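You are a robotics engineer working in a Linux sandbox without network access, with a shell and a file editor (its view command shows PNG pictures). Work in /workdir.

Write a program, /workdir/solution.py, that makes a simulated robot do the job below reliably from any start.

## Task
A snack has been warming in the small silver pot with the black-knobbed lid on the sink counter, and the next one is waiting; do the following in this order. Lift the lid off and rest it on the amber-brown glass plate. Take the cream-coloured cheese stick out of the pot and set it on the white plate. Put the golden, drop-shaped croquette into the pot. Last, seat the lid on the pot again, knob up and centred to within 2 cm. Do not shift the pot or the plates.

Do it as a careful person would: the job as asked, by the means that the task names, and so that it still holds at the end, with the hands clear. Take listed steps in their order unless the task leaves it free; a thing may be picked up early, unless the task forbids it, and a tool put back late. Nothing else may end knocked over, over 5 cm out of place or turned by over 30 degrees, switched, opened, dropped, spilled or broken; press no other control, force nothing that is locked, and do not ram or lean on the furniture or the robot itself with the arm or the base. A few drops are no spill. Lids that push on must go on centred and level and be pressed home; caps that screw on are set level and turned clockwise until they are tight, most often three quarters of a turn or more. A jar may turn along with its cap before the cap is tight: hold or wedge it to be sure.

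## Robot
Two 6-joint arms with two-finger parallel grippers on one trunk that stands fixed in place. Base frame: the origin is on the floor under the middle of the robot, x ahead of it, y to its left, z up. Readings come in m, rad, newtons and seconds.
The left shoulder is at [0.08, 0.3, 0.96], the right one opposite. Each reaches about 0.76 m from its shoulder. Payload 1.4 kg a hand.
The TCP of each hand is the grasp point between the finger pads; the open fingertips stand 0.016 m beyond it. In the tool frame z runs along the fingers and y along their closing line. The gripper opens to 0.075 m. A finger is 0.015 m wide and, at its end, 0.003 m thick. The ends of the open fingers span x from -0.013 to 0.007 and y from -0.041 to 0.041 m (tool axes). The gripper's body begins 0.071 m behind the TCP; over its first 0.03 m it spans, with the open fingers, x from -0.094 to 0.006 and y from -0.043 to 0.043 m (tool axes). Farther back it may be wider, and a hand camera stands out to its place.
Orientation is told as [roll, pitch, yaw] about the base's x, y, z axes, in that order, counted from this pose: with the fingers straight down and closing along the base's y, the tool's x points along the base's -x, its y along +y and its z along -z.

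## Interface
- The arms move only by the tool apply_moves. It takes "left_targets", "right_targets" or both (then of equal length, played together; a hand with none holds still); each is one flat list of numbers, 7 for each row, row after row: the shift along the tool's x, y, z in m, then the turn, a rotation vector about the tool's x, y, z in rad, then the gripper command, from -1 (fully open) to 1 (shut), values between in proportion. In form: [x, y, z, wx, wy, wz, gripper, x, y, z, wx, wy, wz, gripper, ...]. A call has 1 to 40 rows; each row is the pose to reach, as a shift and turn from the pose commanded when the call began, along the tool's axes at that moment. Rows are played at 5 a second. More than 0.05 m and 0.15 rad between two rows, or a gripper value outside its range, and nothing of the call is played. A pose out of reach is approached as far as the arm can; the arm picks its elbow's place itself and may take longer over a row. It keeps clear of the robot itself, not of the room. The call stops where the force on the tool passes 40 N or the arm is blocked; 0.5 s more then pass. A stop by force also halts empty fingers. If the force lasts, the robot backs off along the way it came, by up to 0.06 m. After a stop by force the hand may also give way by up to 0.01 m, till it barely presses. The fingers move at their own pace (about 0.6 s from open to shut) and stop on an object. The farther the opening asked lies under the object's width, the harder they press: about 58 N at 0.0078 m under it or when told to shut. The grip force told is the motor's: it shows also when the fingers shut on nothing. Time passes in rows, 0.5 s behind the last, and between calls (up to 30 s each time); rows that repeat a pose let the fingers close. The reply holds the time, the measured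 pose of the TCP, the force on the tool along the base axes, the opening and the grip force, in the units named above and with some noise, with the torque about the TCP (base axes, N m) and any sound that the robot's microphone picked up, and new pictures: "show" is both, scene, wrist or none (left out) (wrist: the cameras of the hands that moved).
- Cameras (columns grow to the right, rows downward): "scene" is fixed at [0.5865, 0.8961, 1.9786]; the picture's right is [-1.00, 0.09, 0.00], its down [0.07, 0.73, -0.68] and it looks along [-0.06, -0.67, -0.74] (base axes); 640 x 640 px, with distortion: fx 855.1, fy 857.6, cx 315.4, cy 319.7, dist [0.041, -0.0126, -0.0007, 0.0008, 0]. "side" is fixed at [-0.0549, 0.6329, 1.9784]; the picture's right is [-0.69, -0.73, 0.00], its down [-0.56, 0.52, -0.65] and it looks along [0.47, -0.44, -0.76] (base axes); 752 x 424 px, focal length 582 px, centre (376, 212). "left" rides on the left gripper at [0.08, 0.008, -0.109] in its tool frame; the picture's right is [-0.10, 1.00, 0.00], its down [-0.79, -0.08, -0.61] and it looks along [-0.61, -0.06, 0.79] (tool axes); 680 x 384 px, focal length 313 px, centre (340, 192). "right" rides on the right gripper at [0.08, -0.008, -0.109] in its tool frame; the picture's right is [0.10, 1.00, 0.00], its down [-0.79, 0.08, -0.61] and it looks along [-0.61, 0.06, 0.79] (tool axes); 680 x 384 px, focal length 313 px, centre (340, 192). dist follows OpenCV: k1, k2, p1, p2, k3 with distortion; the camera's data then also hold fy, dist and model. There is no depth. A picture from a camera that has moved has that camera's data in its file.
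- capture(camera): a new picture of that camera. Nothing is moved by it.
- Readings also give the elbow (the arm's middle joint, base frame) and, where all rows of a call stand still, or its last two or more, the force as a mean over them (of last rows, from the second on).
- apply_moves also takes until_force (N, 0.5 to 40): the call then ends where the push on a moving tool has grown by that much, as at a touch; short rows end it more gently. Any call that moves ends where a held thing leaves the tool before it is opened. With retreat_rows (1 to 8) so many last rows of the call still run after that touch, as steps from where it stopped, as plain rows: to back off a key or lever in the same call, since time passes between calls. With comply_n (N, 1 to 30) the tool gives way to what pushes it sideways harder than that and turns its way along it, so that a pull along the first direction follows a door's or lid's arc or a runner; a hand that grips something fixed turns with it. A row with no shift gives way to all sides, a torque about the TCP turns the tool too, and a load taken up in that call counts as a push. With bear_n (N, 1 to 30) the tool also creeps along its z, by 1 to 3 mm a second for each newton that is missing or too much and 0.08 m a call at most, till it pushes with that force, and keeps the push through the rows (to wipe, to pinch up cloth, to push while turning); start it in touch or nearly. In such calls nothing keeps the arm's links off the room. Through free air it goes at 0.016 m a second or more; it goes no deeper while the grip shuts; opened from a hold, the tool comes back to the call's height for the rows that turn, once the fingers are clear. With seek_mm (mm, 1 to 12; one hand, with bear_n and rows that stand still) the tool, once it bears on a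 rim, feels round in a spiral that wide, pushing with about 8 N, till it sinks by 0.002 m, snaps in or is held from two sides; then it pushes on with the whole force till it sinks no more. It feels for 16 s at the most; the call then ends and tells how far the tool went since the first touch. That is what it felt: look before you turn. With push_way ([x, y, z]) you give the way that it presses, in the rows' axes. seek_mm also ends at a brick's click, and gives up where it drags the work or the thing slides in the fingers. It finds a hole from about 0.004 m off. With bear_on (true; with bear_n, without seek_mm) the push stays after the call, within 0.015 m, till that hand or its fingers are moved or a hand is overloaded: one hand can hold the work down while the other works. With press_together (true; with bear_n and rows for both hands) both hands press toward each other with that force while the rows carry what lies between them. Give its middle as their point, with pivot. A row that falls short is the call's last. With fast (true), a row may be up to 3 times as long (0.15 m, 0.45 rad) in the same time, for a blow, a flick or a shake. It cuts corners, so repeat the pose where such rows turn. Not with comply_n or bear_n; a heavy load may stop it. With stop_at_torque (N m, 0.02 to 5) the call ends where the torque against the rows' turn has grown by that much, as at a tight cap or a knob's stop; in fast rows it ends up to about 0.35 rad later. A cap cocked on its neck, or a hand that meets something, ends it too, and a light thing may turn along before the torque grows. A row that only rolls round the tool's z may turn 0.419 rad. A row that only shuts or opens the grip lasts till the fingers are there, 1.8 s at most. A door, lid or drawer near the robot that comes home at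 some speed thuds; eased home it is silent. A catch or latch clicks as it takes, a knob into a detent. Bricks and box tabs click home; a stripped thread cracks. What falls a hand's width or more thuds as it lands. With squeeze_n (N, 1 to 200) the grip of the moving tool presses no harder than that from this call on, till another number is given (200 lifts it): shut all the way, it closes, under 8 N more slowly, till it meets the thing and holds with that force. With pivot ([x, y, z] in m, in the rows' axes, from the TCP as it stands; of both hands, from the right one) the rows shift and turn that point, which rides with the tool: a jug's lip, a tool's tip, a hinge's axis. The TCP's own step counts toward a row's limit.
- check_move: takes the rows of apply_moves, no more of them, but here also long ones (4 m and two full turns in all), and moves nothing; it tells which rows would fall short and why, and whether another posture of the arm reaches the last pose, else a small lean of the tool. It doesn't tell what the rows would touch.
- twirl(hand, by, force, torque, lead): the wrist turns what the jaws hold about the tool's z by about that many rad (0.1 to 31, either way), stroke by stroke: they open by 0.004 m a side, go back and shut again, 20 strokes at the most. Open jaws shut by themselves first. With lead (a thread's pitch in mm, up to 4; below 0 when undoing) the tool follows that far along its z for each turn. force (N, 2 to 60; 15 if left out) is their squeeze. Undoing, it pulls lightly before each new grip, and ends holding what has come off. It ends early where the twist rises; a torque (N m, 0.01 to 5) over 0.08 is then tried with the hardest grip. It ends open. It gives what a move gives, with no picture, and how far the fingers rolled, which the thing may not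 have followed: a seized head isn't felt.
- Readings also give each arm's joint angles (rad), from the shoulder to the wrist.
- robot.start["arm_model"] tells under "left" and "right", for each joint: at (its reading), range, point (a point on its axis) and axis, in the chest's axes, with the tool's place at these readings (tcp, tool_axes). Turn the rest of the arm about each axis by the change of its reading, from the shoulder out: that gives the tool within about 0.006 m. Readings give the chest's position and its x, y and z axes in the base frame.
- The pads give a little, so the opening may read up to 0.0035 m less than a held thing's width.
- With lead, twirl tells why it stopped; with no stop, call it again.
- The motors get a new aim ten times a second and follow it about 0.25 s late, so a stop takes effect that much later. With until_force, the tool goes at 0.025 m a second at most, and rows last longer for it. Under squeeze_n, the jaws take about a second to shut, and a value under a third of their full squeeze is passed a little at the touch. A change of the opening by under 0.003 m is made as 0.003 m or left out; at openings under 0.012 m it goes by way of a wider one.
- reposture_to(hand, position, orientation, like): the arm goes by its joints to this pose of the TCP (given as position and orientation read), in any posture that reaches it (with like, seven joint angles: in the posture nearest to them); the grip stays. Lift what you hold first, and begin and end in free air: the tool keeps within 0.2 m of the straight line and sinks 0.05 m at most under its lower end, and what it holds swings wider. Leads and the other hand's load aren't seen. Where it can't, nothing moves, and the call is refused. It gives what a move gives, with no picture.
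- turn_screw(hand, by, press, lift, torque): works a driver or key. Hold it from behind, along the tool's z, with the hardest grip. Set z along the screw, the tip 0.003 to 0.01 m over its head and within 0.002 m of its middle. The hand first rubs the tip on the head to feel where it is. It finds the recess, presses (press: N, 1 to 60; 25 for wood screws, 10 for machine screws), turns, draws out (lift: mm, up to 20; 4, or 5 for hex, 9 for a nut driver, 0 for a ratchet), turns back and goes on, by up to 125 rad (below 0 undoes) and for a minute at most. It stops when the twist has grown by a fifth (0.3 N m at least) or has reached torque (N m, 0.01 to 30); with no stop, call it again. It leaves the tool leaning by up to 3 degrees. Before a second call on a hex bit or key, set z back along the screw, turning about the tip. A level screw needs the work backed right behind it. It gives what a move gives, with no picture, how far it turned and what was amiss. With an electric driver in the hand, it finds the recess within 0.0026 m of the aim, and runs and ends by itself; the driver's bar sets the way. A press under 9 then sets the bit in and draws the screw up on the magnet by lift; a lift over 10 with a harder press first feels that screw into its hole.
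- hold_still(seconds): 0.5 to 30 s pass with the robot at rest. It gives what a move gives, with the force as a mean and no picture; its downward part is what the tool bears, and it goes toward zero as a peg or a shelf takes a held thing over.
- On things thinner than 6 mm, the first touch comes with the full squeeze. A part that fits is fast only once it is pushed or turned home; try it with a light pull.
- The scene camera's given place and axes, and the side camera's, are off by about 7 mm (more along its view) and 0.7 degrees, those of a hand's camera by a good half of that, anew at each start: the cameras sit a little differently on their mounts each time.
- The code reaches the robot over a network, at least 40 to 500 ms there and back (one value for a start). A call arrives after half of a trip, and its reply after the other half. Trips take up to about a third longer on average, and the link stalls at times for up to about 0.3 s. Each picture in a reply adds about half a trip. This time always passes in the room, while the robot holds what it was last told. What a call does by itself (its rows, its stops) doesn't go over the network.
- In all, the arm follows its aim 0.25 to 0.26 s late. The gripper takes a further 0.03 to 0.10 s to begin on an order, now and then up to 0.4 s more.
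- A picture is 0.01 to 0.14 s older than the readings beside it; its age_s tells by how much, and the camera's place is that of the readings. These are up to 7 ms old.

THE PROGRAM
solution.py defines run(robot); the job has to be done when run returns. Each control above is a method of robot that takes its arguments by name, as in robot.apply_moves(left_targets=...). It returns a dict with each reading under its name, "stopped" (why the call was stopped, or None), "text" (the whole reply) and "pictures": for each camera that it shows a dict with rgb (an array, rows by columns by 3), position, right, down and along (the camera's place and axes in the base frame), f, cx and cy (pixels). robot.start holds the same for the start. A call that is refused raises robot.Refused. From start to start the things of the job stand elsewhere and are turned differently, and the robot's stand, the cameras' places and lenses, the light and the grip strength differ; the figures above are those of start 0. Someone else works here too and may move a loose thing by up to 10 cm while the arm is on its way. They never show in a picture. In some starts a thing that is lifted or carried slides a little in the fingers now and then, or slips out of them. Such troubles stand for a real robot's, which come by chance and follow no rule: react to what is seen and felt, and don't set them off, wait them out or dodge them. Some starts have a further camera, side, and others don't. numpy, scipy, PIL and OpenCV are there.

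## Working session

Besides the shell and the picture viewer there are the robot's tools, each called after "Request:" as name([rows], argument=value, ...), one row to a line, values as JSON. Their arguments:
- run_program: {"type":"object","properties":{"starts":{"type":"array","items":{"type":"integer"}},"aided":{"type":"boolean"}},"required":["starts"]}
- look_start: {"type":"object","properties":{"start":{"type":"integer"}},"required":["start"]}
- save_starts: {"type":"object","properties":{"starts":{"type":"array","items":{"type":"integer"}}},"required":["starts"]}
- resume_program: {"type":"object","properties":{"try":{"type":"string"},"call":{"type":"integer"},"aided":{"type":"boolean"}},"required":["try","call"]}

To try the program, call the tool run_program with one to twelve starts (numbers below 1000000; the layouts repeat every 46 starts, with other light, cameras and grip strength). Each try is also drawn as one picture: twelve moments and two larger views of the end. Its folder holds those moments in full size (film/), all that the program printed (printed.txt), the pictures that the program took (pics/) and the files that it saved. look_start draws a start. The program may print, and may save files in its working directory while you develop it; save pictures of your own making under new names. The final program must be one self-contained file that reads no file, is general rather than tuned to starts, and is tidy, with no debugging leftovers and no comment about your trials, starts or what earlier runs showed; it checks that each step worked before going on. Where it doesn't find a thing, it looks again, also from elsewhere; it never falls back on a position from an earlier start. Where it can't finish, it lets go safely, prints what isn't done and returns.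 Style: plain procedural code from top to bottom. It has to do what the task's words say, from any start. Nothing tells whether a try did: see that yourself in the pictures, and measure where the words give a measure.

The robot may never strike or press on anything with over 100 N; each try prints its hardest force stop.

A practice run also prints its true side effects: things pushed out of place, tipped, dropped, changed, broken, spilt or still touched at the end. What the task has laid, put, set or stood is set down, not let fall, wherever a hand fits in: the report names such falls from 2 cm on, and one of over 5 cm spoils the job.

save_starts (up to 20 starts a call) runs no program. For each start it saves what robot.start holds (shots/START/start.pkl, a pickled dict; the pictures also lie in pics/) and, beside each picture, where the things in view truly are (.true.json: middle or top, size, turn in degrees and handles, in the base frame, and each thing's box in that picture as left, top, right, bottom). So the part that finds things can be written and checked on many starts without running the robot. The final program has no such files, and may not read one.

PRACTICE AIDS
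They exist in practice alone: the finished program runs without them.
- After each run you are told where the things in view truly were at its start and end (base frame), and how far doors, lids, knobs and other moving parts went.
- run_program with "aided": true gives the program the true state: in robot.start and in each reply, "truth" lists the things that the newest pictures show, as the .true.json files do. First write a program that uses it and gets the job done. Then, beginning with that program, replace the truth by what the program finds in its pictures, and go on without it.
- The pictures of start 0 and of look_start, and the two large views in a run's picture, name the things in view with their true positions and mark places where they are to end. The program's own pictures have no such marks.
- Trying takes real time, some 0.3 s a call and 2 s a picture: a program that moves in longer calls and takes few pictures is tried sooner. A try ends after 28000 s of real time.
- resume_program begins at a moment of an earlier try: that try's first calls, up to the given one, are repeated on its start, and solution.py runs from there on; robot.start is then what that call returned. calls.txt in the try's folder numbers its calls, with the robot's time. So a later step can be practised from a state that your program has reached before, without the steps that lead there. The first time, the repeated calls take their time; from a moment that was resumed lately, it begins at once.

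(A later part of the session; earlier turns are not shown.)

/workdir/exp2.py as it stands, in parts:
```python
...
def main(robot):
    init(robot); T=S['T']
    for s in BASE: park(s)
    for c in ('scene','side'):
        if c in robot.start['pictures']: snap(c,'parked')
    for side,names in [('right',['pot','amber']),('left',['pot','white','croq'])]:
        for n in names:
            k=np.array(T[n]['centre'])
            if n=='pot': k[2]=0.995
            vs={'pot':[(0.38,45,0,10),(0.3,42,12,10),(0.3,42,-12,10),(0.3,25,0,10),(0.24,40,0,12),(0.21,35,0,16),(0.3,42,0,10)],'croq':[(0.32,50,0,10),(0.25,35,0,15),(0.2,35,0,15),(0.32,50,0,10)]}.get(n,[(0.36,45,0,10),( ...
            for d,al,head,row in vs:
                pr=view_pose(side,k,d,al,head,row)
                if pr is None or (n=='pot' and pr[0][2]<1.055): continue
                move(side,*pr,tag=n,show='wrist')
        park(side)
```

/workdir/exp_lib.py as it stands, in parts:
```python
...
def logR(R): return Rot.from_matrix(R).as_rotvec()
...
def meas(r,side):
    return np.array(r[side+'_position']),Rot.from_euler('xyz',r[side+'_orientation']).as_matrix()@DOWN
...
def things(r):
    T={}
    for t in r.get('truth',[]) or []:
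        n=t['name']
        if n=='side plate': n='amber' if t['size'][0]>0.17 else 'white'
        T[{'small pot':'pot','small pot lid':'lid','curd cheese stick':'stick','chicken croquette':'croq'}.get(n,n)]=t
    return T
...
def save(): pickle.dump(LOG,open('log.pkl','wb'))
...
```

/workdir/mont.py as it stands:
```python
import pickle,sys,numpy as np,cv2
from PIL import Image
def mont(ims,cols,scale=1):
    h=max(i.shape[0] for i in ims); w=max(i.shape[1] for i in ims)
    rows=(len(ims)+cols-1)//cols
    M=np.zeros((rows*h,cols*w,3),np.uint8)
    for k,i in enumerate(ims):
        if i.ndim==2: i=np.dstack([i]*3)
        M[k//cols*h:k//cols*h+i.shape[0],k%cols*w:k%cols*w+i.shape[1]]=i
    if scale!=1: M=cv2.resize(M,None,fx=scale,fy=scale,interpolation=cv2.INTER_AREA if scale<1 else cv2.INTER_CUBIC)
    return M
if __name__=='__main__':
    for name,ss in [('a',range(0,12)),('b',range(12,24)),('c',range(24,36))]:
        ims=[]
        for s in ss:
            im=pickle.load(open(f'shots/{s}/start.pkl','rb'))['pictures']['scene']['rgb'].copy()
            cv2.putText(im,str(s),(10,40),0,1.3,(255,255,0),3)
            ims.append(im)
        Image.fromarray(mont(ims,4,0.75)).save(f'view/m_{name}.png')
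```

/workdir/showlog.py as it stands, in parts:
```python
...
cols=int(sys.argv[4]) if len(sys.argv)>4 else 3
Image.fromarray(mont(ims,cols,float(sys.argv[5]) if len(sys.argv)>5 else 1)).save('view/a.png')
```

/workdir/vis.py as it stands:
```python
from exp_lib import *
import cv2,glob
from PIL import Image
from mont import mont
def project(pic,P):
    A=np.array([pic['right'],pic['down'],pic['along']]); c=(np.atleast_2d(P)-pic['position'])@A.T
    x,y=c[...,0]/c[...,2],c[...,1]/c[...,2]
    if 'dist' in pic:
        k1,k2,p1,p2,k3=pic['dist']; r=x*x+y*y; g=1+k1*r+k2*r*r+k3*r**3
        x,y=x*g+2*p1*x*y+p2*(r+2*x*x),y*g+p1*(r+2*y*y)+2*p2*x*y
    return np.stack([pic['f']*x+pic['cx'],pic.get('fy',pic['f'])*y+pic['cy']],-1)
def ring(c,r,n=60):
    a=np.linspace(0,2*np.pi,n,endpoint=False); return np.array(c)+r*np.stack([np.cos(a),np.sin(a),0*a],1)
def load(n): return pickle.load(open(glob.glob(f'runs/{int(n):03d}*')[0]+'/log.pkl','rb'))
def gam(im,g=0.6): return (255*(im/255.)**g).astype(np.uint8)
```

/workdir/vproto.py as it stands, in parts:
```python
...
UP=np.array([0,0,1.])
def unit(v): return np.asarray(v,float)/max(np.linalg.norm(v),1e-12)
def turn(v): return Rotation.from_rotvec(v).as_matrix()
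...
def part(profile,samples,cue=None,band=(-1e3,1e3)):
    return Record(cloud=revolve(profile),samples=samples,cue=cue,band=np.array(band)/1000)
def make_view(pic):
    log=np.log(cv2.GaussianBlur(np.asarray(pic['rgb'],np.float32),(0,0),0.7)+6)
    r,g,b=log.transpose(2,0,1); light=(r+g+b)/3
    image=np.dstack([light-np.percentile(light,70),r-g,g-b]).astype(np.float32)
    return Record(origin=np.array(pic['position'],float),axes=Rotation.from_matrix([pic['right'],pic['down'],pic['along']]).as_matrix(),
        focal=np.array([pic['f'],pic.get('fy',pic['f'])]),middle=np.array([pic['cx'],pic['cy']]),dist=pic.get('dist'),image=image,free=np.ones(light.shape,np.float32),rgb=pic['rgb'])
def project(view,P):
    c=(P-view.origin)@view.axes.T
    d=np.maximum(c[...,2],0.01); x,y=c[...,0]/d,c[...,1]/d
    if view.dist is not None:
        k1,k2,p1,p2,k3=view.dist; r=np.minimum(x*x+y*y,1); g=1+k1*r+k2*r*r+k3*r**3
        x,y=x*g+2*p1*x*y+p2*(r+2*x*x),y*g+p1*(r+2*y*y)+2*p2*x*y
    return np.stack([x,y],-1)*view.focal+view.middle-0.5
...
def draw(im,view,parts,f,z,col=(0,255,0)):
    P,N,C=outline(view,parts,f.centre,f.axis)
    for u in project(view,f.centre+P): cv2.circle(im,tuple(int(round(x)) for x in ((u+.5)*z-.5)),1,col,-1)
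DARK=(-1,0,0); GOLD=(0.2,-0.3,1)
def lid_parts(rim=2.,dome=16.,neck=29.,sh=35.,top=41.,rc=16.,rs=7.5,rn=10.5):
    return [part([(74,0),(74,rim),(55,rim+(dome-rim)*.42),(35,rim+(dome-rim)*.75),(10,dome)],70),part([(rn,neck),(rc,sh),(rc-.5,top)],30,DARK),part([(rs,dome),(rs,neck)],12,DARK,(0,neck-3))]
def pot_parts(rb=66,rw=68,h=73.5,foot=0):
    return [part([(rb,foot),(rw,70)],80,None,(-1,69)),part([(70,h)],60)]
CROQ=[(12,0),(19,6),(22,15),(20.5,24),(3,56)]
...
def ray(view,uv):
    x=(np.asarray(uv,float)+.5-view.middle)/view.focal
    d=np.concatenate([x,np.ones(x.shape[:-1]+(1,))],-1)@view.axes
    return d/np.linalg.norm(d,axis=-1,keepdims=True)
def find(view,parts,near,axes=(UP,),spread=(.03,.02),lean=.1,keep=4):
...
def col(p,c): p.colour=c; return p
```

```bash
cd /workdir
cat >> vproto.py <<'E'
TIP=np.array([(6,37.5,16.8),(6,40.2,16.8),(-5,37.5,16.3),(-13,37.5,8),(-25,37.5,-9),(-40,37.5,-35),(6,45.2,-10),(6,50,-35)])/1000
FINGERS=[Record(cloud=TIP*[1,s,1],samples=70,cue=DARK,band=(-.0115,1),colour='black') for s in (1,-1)]
def hand_solids(gap):
    g=gap*500; S=[]
    for s in (1,-1):
        S.append([(6,0,17),(6,3,17),(-6,0,17),(-26,0,-9),(6,0,-10),(6,8,-10)])
        S.append([(-26,0,-9),(6,0,-10),(6,8,-10),(6,22,-40),(6,29,-60),(-60,0,-60),(6,0,-60)])
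        S[-2:]=[(np.array(k)+[0,g,0])*[1,s,1]/1000 for k in S[-2:]]
    S.append(np.array([(x,s*(g+29),z) for x in (6,-94) for s in (1,-1) for z in (-59,-100)])/1000)
    return S
def hand_view(pic,p,R,gap,mount=None):
    v=make_view(pic); v.origin=R.T@(v.origin-p); v.axes=v.axes@R
    if mount is None: return v
    v.origin=v.origin-mount
    m=np.ones(v.free.shape,np.uint8)
    for s in hand_solids(gap): cv2.fillConvexPoly(m,cv2.convexHull(project(v,s).round().astype(np.int32)),0)
    v.free=cv2.erode(m,np.ones((5,5),np.uint8)).astype(np.float32)
    v.local=(v.origin,v.axes); v.origin=p+R@v.origin; v.axes=v.axes@R.T
    return v
E
cat > det1.py <<'E'
from vis import load,things,gam,Image,mont,meas,pickle,glob
from vproto import *
import time
lid=lid_parts(); lid[0].colour='silver'; lid[1].colour='black'
M={'lid':(lid,1.004),'croq':([col(part(CROQ,50,GOLD),'gold')],.92),'white':([col(part([(78,0)],70),'white')],.946),'amber':([col(part([(90,0)],70),'amber')],.943)}
ims=[];D=[]
for d in sorted(glob.glob('runs/005*')):
    L=pickle.load(open(d+'/log.pkl','rb')); T=things(L[0][1])
    for c in ['left','right']:
        E=[(i,e) for i,e in enumerate(L) if c in e[1].get('pictures',{})]
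        fs=[find(hand_view(e[1]['pictures'][c],*meas(e[1],c),.075),FINGERS,[0,0,0],spread=(.012,.012),lean=.002,keep=2)[0] for i,e in E[:4]]
        print(d[-2:],c,[(np.round(f.centre*1000,1).tolist(),round(float(f.score),2)) for f in fs])
        mount=max(fs,key=lambda f:f.score).centre
        for i,e in E[1:]:
            n={'pot':'lid'}.get(e[0],e[0]); v=hand_view(e[1]['pictures'][c],*meas(e[1],c),.075,mount)
            cen=np.array(T[n]['centre'][:2]+[M[n][1]]); t=time.time()
            f=find(v,M[n][0],cen,spread=(.06,.04))[0]
            im=gam(v.rgb); im[v.free<.5,2]=120; draw(im,v,M[n][0],f,1); im=im[0:220,190:490][::-1,::-1].copy()
            cv2.putText(im,'%d %.2f %.2f %.1fs'%(len(ims),f.edge,f.tint,time.time()-t),(2,212),0,.6,(255,255,0),2); ims.append(im)
            D.append((d,i,c,n,mount,f))
pickle.dump(D,open('det1.pkl','wb'))
o=np.argsort([x[5].score for x in D])
Image.fromarray(mont([ims[k] for k in o[:30]],6)).save('view/a.png')
for n in M: print(n,np.round(np.percentile([x[5].score for x in D if x[3]==n],[0,10,50,90]),2))
E
python3 det1.py
```

```text
t1 left [([4.2, -0.1, -4.2], 0.92), ([6.3, 1.5, -8.0], 0.47), ([8.0, 2.7, -12.1], 0.43), ([4.4, 0.1, -4.2], 0.79)]
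t1 right [([-28.0, 11.1, 24.6], 0.42), ([-3.8, 1.9, 4.5], 0.77), ([-3.8, 1.6, 4.3], 0.6), ([-4.1, 1.8, 5.1], 0.67)]
10 left [([2.3, 0.0, -8.6], 0.86), ([2.4, -0.2, -8.1], 0.68), ([2.1, 0.2, -8.3], 0.67), ([2.2, 0.0, -8.4], 0.59)]
10 right [([-8.0, -3.6, -16.2], 0.5), ([0.0, -3.8, -4.1], 0.85), ([-0.1, -3.9, -4.2], 0.78), ([0.2, -3.6, -3.9], 0.84)]
13 left [([3.6, -6.9, -1.4], 0.86), ([3.3, -6.8, -1.8], 0.71), ([3.3, -7.1, -1.5], 0.78), ([3.2, -6.8, -1.6], 0.75)]
13 right [([6.4, 3.4, -8.5], 0.51), ([6.5, 3.4, -8.4], 0.78), ([6.7, 3.2, -8.5], 0.71), ([6.5, 3.2, -8.7], 0.83)]
24 left [([3.4, -2.0, 1.3], 0.91), ([3.6, -2.6, 1.0], 0.84), ([3.5, -2.2, 1.6], 0.72), ([3.6, -2.4, 1.0], 0.4)]
24 right [([-9.5, 5.4, 13.2], 0.61), ([-2.7, 1.1, 0.6], 0.75), ([-3.0, 1.2, 0.5], 0.74), ([-11.0, 1.6, -8.2], 0.35)]
t4 left [([-3.4, -1.2, 1.3], 0.78), ([-4.1, -1.6, 2.8], 0.49), ([-11.0, -1.1, -11.2], 0.42), ([-2.9, -1.1, 0.8], 0.71)]
t4 right [([0.0, -2.4, -2.1], 0.51), ([0.5, -2.4, -1.5], 0.79), ([0.3, -2.4, -1.8], 0.69), ([0.5, -2.1, -1.9], 0.8)]
t8 left [([-14.1, -0.6, -7.9], 0.56), ([-6.5, -0.6, 3.2], 0.79), ([-6.6, -0.3, 3.1], 0.69), ([-6.5, -0.7, 3.0], 0.67)]
t8 right [([-3.9, 1.9, 10.0], 0.36), ([0.6, -1.2, 1.2], 0.82), ([0.5, -1.2, 0.9], 0.73), ([0.4, -1.1, 1.3], 0.87)]
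lid [0.33 0.44 0.53 0.63]
croq [0.72 0.74 0.79 0.84]
white [0.86 0.9  0.93 0.95]
amber [0.75 0.76 0.8  0.84]
```

View /workdir/view/a.png

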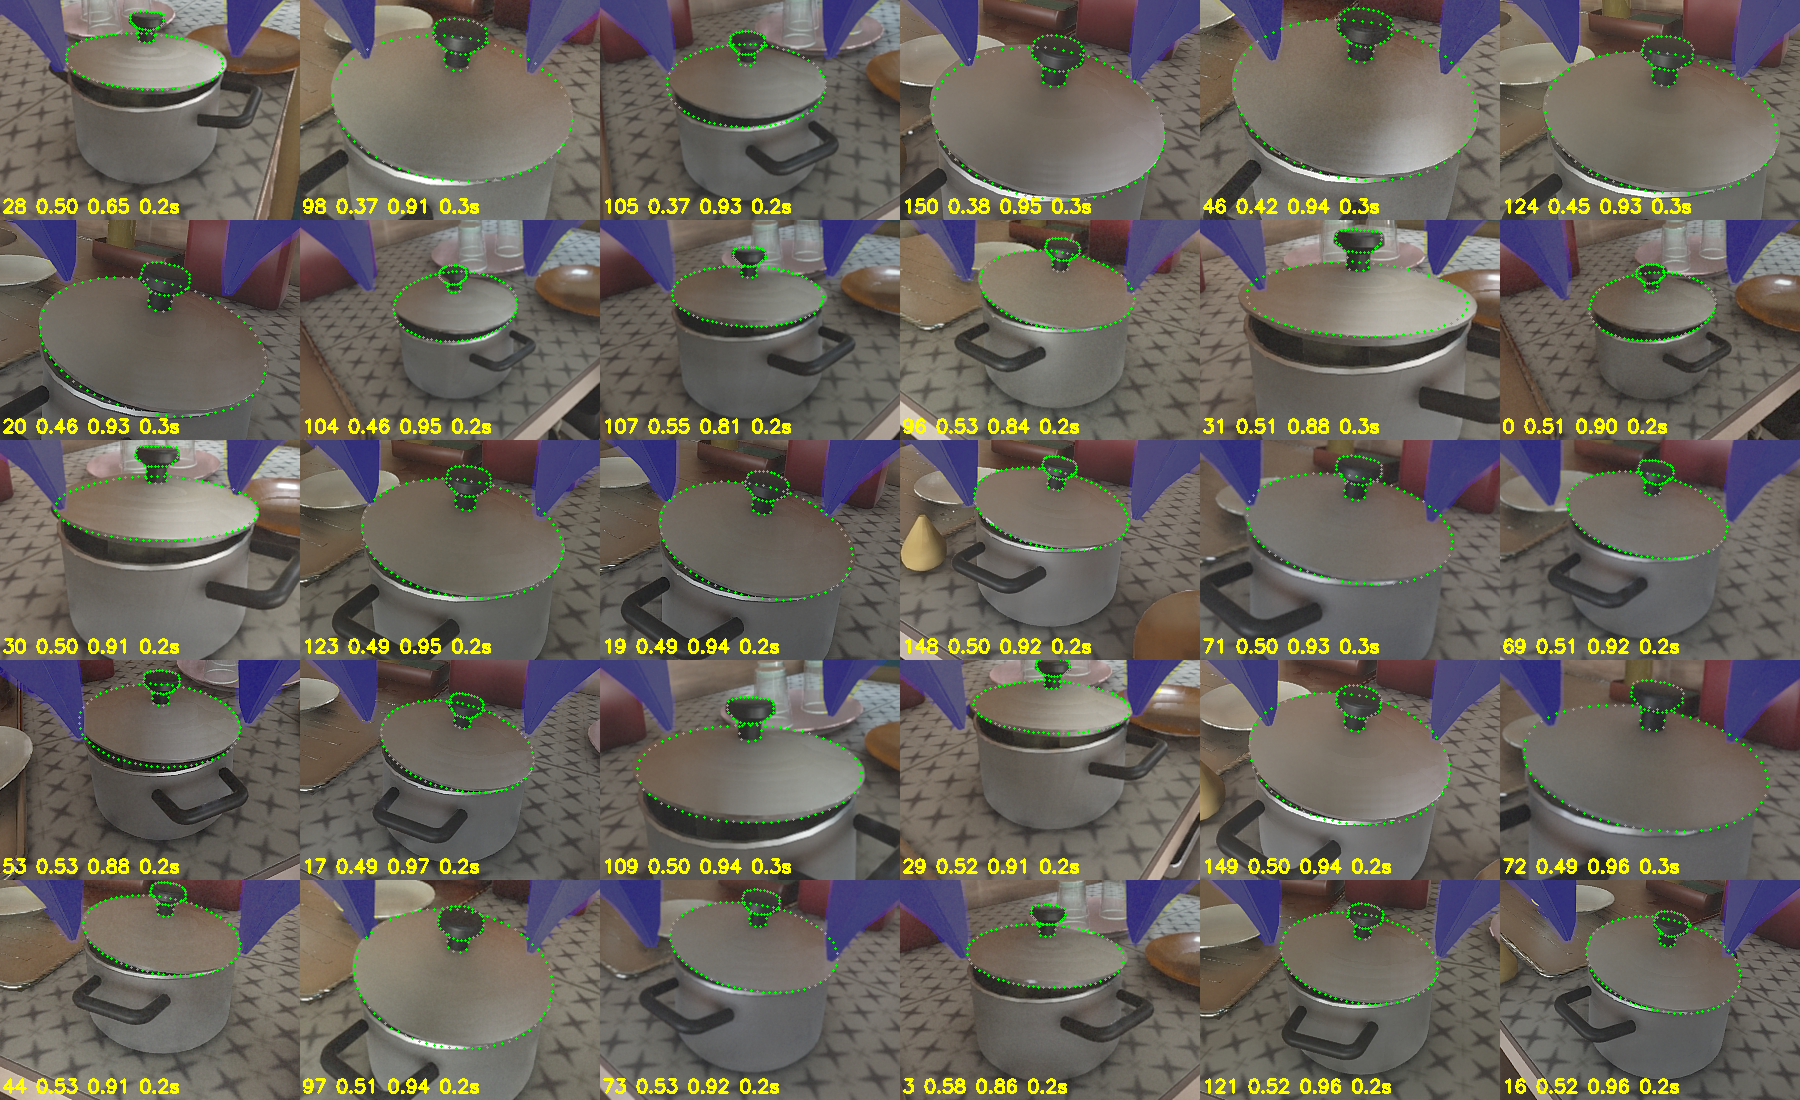

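```bash
cd /workdir
cat > sfm.py <<'E'
from vis import load,things,gam,Image,mont,meas,pickle,glob,logR
from vproto import *
from scipy.optimize import least_squares
from scipy.sparse import lil_matrix
D=pickle.load(open('det1.pkl','rb')); OUT=[]
sift=cv2.SIFT_create(1500,contrastThreshold=0.02); bf=cv2.BFMatcher()
for d in sorted({x[0] for x in D}):
    L=pickle.load(open(d+'/log.pkl','rb')); T=things(L[0][1]); V=[]
    for _,i,c,n,mount,f in [x for x in D if x[0]==d]:
        r=L[i][1]; v=hand_view(r['pictures'][c],*meas(r,c),.075,mount)
        k,des=sift.detectAndCompute(cv2.cvtColor(gam(v.rgb),cv2.COLOR_RGB2GRAY),cv2.erode(v.free,np.ones((9,9))).astype(np.uint8))
        v.k=np.column_stack([(np.array([a.pt for a in k])+.25-v.middle)/v.focal,np.ones(len(k))]); v.des=des
        h={'lid':.0345,'croq':.02}.get(n,0); v.uv=project(v,f.centre+h*f.axis)
        v.X=np.array(T['lid']['handles'][0]) if n=='lid' else np.array(T[n]['centre'][:2]+[{'croq':.94,'white':.945,'amber':.942}[n]])
        v.info=(d,i,c,n,mount,meas(r,c)); V.append(v)
    pairs=[]
    for a in range(len(V)):
        for b in range(a):
            m=[x for x,y in bf.knnMatch(V[a].des,V[b].des,2) if x.distance<.7*y.distance]
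            if len(m)<25: continue
            pa,pb=V[a].k[[x.queryIdx for x in m]],V[b].k[[x.trainIdx for x in m]]
            _,inl=cv2.findEssentialMat(pa[:,:2],pb[:,:2],np.eye(3),cv2.RANSAC,.999,1/313); inl=inl[:,0]>0
            if inl.sum()>=20 and np.linalg.norm(V[a].origin-V[b].origin)>.02: 
                s=np.random.default_rng(0).permutation(np.nonzero(inl)[0])[:120]; pairs.append((a,b,pa[s],pb[s]))
    names=['lid','amber','white','croq']
    def res(x):
        O=[v.origin+x[6*i:6*i+3] for i,v in enumerate(V)]; A=[v.axes@turn(-x[6*i+3:6*i+6]) for i,v in enumerate(V)]; out=[]
        for a,b,pa,pb in pairs:
            t=unit(O[b]-O[a]); ra,rb=pa@A[a],pb@A[b]; na,nb=np.cross(t,rb),np.cross(t,ra)
            out.append(313*(ra*na).sum(1)/np.sqrt(((na@A[a].T)[:,:2]**2).sum(1)+((nb@A[b].T)[:,:2]**2).sum(1)))
        for i,v in enumerate(V):
            c=A[i]@(v.X+UP*x[-4+names.index(v.info[3])]-O[i]); e=(c[:2]/c[2]*v.focal+v.middle-.5-v.uv)
            out.append(np.concatenate([np.tile(e,4),x[6*i:6*i+3]/.05,x[6*i+3:6*i+6]/.3]))
        return np.concatenate(out+[x[-4:]/.0005])
    n=6*len(V)+4; Sp=lil_matrix((len(res(np.zeros(n))),n),dtype=int); k=0
    for a,b,pa,pb in pairs: Sp[k:k+len(pa),6*a:6*a+6]=1; Sp[k:k+len(pa),6*b:6*b+6]=1; k+=len(pa)
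    for i in range(len(V)): Sp[k:k+14,6*i:6*i+6]=1; Sp[k:k+14,-4:]=1; k+=14
    Sp[k:,-4:]=1
    x=np.zeros(n)
    for i,v in enumerate(V): x[6*i+3:6*i+6]=np.cross(ray(v,v.uv),unit(v.X-v.origin))
    from scipy.optimize._numdiff import approx_derivative
    for sc in (20,10,5,3,2,1,1,.7,.7,.7,.7):
        r=res(x); J=approx_derivative(res,x,method='2-point',abs_step=1e-6,sparsity=Sp).toarray(); w=1/(1+(r/sc)**2)
        x=x-np.linalg.solve(J.T@(J*w[:,None]),J.T@(w*r))
    print(d,len(pairs),np.median(abs(r)),x[-4:])
    for i,v in enumerate(V):
        O=v.origin+x[6*i:6*i+3]; A=v.axes@turn(-x[6*i+3:6*i+6]); Rt=A.T@v.local[1]; pt=O-Rt@v.local[0]
        OUT.append((v.info,O,A,pt,Rt))
pickle.dump(OUT,open('sfm.pkl','wb'))
E
python3 sfm.py; python3 - <<'E'
from vis import *
np.set_printoptions(precision=1,suppress=True,linewidth=150)
O=pickle.load(open('sfm.pkl','rb'))
for (d,i,c,n,m,(p,R)),_,_,pt,Rt in O[:26]:
    print(d[-2:],c,n,'dp',1000*(pt-p),'rot(tool)',np.degrees(logR(R.T@Rt)))
G={}
for (d,i,c,n,m,(p,R)),_,_,pt,Rt in O: G.setdefault((d[-2:],c),[]).append(np.append(1000*(pt-p),np.degrees(logR(R.T@Rt))))
for k,v in G.items(): print(k,np.mean(v,0),np.std(v,0))
E
```

```text
runs/005_start1 56 0.2066592251701968 [-4.39899187e-06 -1.43750398e-07  4.13976305e-06  9.52676655e-06]
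runs/005_start10 75 0.29380495289029795 [ 1.03116178e-05 -7.88711022e-06 -1.43582702e-05  4.18682670e-05]
runs/005_start13 55 0.24753326010363358 [ 2.30736684e-04 -1.85280431e-06 -5.38469318e-05  6.84300690e-06]
runs/005_start24 62 0.21014535485627628 [-3.62695399e-05  2.39258479e-05 -2.21874090e-06  1.48501453e-05]
runs/005_start4 70 0.5277974615840084 [-2.43519730e-05  7.63056096e-06 -1.93434353e-06  2.97914668e-05]
runs/005_start8 94 0.24214013533913908 [ 4.47293543e-02  9.43317500e-06 -2.16073479e-04  2.73790061e-04]
t1 left lid dp [-5.2 -0.4 -1. ] rot(tool) [-1.1 -2.5 -2.1]
t1 left lid dp [-2.5 -0.5  0.6] rot(tool) [-0.2 -2.5 -2.1]
t1 left lid dp [-3.9 -2.8 -1.3] rot(tool) [-1.4 -2.1 -1.4]
t1 left lid dp [-1.4 -1.3 -1.4] rot(tool) [-0.9 -2.4 -1.8]
t1 left lid dp [-2.  -1.4  0.8] rot(tool) [-1.  -2.2 -2. ]
t1 left lid dp [-2.9 -1.8  1.5] rot(tool) [-1.  -2.4 -1.9]
t1 left lid dp [-1.8 -1.1 -0.8] rot(tool) [-0.9 -2.4 -1.9]
t1 left white dp [247.7  89.4 -35.1] rot(tool) [51.9 69.2 20. ]
t1 left white dp [115.2  -8.5 -80.8] rot(tool) [56.  71.8 12.8]
t1 left white dp [ 85.    2.1 -45.8] rot(tool) [57.4 75.7  7.2]
t1 left white dp [171.3  40.6 -61.4] rot(tool) [55.  71.4 15.8]
t1 left croq dp [  3.1   6.8 -25.9] rot(tool) [ 1.8 -5.6 -1.5]
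t1 left croq dp [ 1.5 -3.8 11.9] rot(tool) [-1.6  3.4 -5.4]
t1 left croq dp [-1.3 -2.5  9. ] rot(tool) [-2.   3.  -5.3]
t1 left croq dp [-12.7   3.5   1.5] rot(tool) [-0.3 -3.  -3.1]
t1 right lid dp [0.4 2.2 0.9] rot(tool) [-0.3 -0.4 -0.2]
t1 right lid dp [-1.1  2.5  0.6] rot(tool) [-0.6 -0.4 -0.5]
t1 right lid dp [0.4 1.1 2.6] rot(tool) [-0.4 -0.  -0.2]
t1 right lid dp [-1.1  3.5  1.1] rot(tool) [-0.3 -0.3 -0.4]
t1 right lid dp [-1.1  1.1  1.6] rot(tool) [-0.4 -0.3 -0.3]
t1 right lid dp [-2.3  1.1  2. ] rot(tool) [-0.2 -0.4 -0.4]
t1 right lid dp [-0.2  2.   0.9] rot(tool) [-0.5 -0.3 -0.3]
t1 right amber dp [ 179.3   19.1 -152. ] rot(tool) [-16.2  -0.5  -2.3]
t1 right amber dp [138.7  22.5 -89.5] rot(tool) [-15.9   0.2   1.1]
t1 right amber dp [0.5 0.6 1.9] rot(tool) [-0.1 -0.4 -0. ]
t1 right amber dp [ 155.5   21.9 -119.2] rot(tool) [-16.3   0.2  -0.3]
('t1', 'left') [ 39.3   7.9 -15.2  14.1  18.    1.8] [76.7 24.3 27.2 24.7 32.7  7.8]
('t1', 'right') [ 42.6   7.1 -31.7  -4.7  -0.2  -0.3] [71.1  8.7 55.8  7.   0.2  0.7]
('10', 'left') [ 44.3  10.  -35.9  19.6  -0.4  -7.5] [60.6 62.2 20.4 18.2 20.8 20.1]
('10', 'right') [-25.8  36.4 -20.   12.8  -4.6  10.8] [12.3 17.9  8.2  6.   3.7  4.5]
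('13', 'left') [ 49.7  22.2 -36.6  27.5 -10.4  -3.2] [62.7 90.8 36.7  9.4 10.  16.1]
('13', 'right') [125.9  22.4 -82.6 -11.8  -7.8 -12.3] [75.  61.2 84.  33.2 13.7  9.2]
('24', 'left') [-18.7  90.3  10.4   9.4   4.1   7.6] [ 51.8 163.   28.3  25.7   5.2   4.6]
('24', 'right') [  9.6  15.5 -20.7  -1.3   0.9   9.7] [61.6 25.4 37.8 12.6  4.2 17.4]
('t4', 'left') [-61.4 151.1  60.2  15.8  -2.8  16.7] [ 93.2 111.7  80.4  11.3  15.8  17.9]
('t4', 'right') [108.6  36.4 -78.1 -76.5  -4.8  -7.6] [36.1 61.9 40.6  5.  15.1  8.2]
('t8', 'left') [-43.3   6.5  -0.5  -8.2  -8.8  -4.5] [59.5 17.9 29.9  2.8  4.   1.9]
('t8', 'right') [-64.4  48.1   6.8  17.4 -13.2  17.9] [31.7 22.3 19.3  4.3  4.8  4.3]
```

```bash
cd /workdir; python3 - <<'E'
s=open('sfm.py').read()
s=s.replace("_,inl=cv2.findEssentialMat(pa[:,:2],pb[:,:2],np.eye(3),cv2.RANSAC,.999,1/313); inl=inl[:,0]>0",
"""if V[a].info[2]!=V[b].info[2]: continue
            t=unit(V[b].origin-V[a].origin); ra,rb=pa@V[a].axes@V[a].fix,pb@V[b].axes@V[b].fix
            ra/=np.linalg.norm(ra,axis=1)[:,None]; rb/=np.linalg.norm(rb,axis=1)[:,None]
            g=abs((ra*np.cross(t,rb)).sum(1))<.03; pa,pb=pa[g],pb[g]
            if g.sum()<20: continue
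            _,inl=cv2.findEssentialMat(pa[:,:2],pb[:,:2],np.eye(3),cv2.RANSAC,.999,1/313); inl=inl[:,0]>0""")
s=s.replace("    pairs=[]\n","""    pairs=[]
    for c in ('left','right'):
        w=np.mean([v.axes@np.cross(ray(v,v.uv),unit(v.X-v.origin)) for v in V if v.info[2]==c],0)
        for v in V:
            if v.info[2]==c: v.w0=v.axes.T@w; v.fix=turn(-v.w0)
""")
s=s.replace("x[6*i:6*i+3]/.05,x[6*i+3:6*i+6]/.3","x[6*i:6*i+3]/.008,(x[6*i+3:6*i+6]-v.w0)/.05")
s=s.replace("=np.cross(ray(v,v.uv),unit(v.X-v.origin))\n    from","=v.w0\n    from")
s=s.replace("w=1/(1+(r/sc)**2)","w=1/(1+(r/sc)**2); w[-4-14*len(V):]=1")
s=s.replace("J.T@(J*w[:,None]),","J.T@(J*w[:,None])+np.eye(n)*1e4*sc**2,")
open('sfm.py','w').write(s)
E
python3 sfm.py; cat > sfmshow.py <<'E'
from vis import *
np.set_printoptions(precision=1,suppress=True,linewidth=150)
O=pickle.load(open('sfm.pkl','rb'))
G={}
for (d,i,c,n,m,(p,R)),_,_,pt,Rt in O: G.setdefault((d[-2:],c,n),[]).append(np.append(1000*(pt-p),np.degrees(logR(R.T@Rt))))
for k,v in G.items(): print(k,np.mean(v,0),np.std(v,0))
E
python3 sfmshow.py
```

```text
runs/005_start1 50 0.17177267239083616 [-1.43131161e-04 -4.95829681e-06  2.99761898e-06  1.57775248e-04]
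runs/005_start10 51 0.1806265877268476 [-2.32555506e-05  2.75759344e-05 -9.55255345e-06 -1.09913191e-05]
runs/005_start13 48 0.1643875801909416 [ 3.39750802e-05 -1.50042888e-05  5.91086153e-06 -1.10690155e-05]
runs/005_start24 53 0.1842033090410397 [ 1.17299885e-05 -4.54038265e-06  3.73673907e-06 -7.71374920e-06]
runs/005_start4 57 0.16151157537610888 [-8.84219022e-05 -7.87009917e-06 -6.54069311e-07  1.09726569e-04]
runs/005_start8 72 0.17717960878146957 [-1.44694271e-04  6.31280901e-05  1.25145928e-04 -1.51128550e-04]
('t1', 'left', 'lid') [-1.4  0.4  2.9 -0.  -1.  -1.5] [0.8 0.7 0.7 0.3 0.1 0.2]
('t1', 'left', 'white') [ 0.4  0.9  1.7 -0.4 -0.9 -0.3] [1.5 1.  0.7 0.4 0.  0.2]
('t1', 'left', 'croq') [ 1.6  1.4 -0.2  0.4 -0.8 -2. ] [2.3 1.  1.5 0.6 0.9 0.6]
('t1', 'right', 'lid') [-0.7  1.6  1.  -0.5 -0.4 -0.4] [0.6 0.8 0.6 0.1 0.1 0.1]
('t1', 'right', 'amber') [ 0.5  1.2  1.6 -0.5 -0.5 -0.3] [0.3 1.4 1.3 0.2 0.3 0.1]
('10', 'left', 'lid') [ 1.9  5.3 -7.2 -1.3  2.8 -0.8] [0.8 1.1 1.4 0.4 0.2 0.2]
('10', 'left', 'white') [-1.4 -0.1 -4.3 -0.6  2.4 -0.4] [0.5 0.6 1.3 0.1 0.3 0. ]
('10', 'left', 'croq') [-1.3  0.8 -3.8 -0.6  2.3 -0.4] [1.4 0.4 1.4 0.1 0.4 0.2]
('10', 'right', 'lid') [-2.8 -4.7 -6.2  0.7  2.8  0.7] [1.  1.3 1.8 0.4 0.2 0.3]
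('10', 'right', 'amber') [-1.9  2.8 -4.  -0.7  3.2  0.7] [1.  1.3 2.6 0.5 0.8 0.4]
('13', 'left', 'lid') [-1.   4.4 -7.5 -0.8  3.2 -0.3] [1.3 1.2 0.6 0.4 0.3 0.3]
('13', 'left', 'white') [-2.7 -0.1 -7.2 -0.3  3.1  0. ] [0.4 0.4 1.8 0.2 0.3 0.2]
('13', 'left', 'croq') [-2.5 -1.1 -4.6 -0.1  2.7  0. ] [0.8 1.2 1.6 0.2 0.3 0.1]
('13', 'right', 'lid') [-0.4 -2.2 -5.   0.3  2.   0.2] [0.9 1.1 1.3 0.3 0.1 0.2]
('13', 'right', 'amber') [-0.7  1.2 -1.9 -0.1  1.5 -0. ] [0.1 0.5 1.  0.1 0.2 0.1]
('24', 'left', 'lid') [-0.7  2.8 -4.7 -0.5  2.  -0.1] [1.4 1.8 0.6 0.3 0.2 0.2]
('24', 'left', 'white') [-2.5 -1.1 -4.8 -0.   2.1  0.1] [1.9 1.  1.9 0.4 0.2 0.2]
('24', 'left', 'croq') [-1.   2.  -3.1 -0.6  1.8 -0.1] [0.9 0.4 1.3 0.6 0.3 0. ]
('24', 'right', 'lid') [ 0.5 -2.2 -1.5  0.4  0.6  0.3] [0.6 1.2 0.7 0.1 0.2 0.2]
('24', 'right', 'amber') [ 0.1  1.9 -0.5 -0.2  0.4 -0. ] [0.2 0.8 0.7 0.1 0.2 0.1]
('t4', 'left', 'lid') [-0.5 -0.6  3.7  0.  -1.5 -1.5] [1.2 1.7 1.  0.3 0.2 0.2]
('t4', 'left', 'white') [ 0.7  1.   3.2 -0.3 -1.4 -0.2] [4.1 1.3 1.4 0.5 0.  0.1]
('t4', 'left', 'croq') [ 2.   1.9  2.1  0.1 -1.5 -1.4] [1.6 1.8 0.9 0.1 0.1 0.2]
('t4', 'right', 'lid') [-0.7 -0.6 -1.9 -0.3  0.7 -0.1] [0.7 1.3 1.4 0.2 0.2 0.2]
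('t4', 'right', 'amber') [-0.3  3.3 -0.3 -0.9  0.4 -0.3] [0.5 1.5 0.7 0.4 0.1 0.3]
('t8', 'left', 'lid') [-0.6  4.6 -2.7 -2.   1.3  1. ] [1.1 1.1 0.8 0.2 0.3 0.1]
('t8', 'left', 'white') [-0.3  2.  -1.6 -0.8  1.8  1. ] [3.3 1.8 2.6 0.3 0.7 0.8]
('t8', 'left', 'croq') [-0.8  5.  -1.7 -1.8  1.3  0.8] [0.3 0.2 1.4 0.  0.1 0.1]
('t8', 'right', 'lid') [-0.4 -4.5 -1.6  1.1  1.2  0.9] [0.4 1.3 0.6 0.2 0.2 0.1]
('t8', 'right', 'amber') [-1.2 -2.8 -2.1  0.7  0.8  1.2] [0.5 0.8 0.9 0.2 0.2 0.4]
```

```bash
cd /workdir
cat > shape.py <<'E'
from vis import load,things,gam,Image,mont,meas,pickle,glob,logR
from vproto import *
O=pickle.load(open('sfm.pkl','rb'))
A=[];B=[]
for (d,i,c,n,m,(p,R)),_,_,pt,Rt in O:
    w=logR(R.T@Rt); A.append(-np.cross(w,np.eye(3)).T); B.append(R.T@(pt-p))
x=np.linalg.lstsq(np.vstack(A),np.concatenate(B),rcond=None)[0]; print('pivot',x,(np.vstack(A)@x-np.concatenate(B)).reshape(-1,3).std(0))
LL={}; V=[]
for (d,i,c,n,m,(p,R)),o,a,pt,Rt in O:
    if d not in LL: LL={d:pickle.load(open(d+'/log.pkl','rb'))}
    if n not in('lid','croq') or d[-2:] in ('t8','10'): continue
    L=LL[d]; v=hand_view(L[i][1]['pictures'][c],p,R,.075,m); v.origin=o; v.axes=a; v.T=things(L[0][1]); v.n=n; V.append(v)
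def lidpose(v):
    y=np.radians(v.T['pot']['yaw']); ax=np.sin(np.radians(7.3))*np.array([np.sin(y),-np.cos(y),0])+np.cos(np.radians(7.3))*UP
    return np.array(v.T['lid']['centre'])-.0175*ax,ax
E
python3 - <<'E'
from shape import *
ims=[]
for v in [V[k] for k in (1,3,5,12,14,16)]:
    im=cv2.resize(gam(v.rgb),None,fx=3,fy=3,interpolation=cv2.INTER_CUBIC); c,ax=lidpose(v)
    draw(im,v,lid_parts(),Record(centre=c,axis=ax),3); draw(im,v,pot_parts(63),Record(centre=np.array(v.T['pot']['centre'][:2]+[.92]),axis=UP),3,(255,0,0))
    ims.append(im[0:600,700:1350][::-1,::-1])
Image.fromarray(mont(ims,3)).save('view/a.png')
E
```

```text
pivot [ 0.06569847 -0.005845   -0.11030621] [0.00170978 0.00189233 0.00155415]
```

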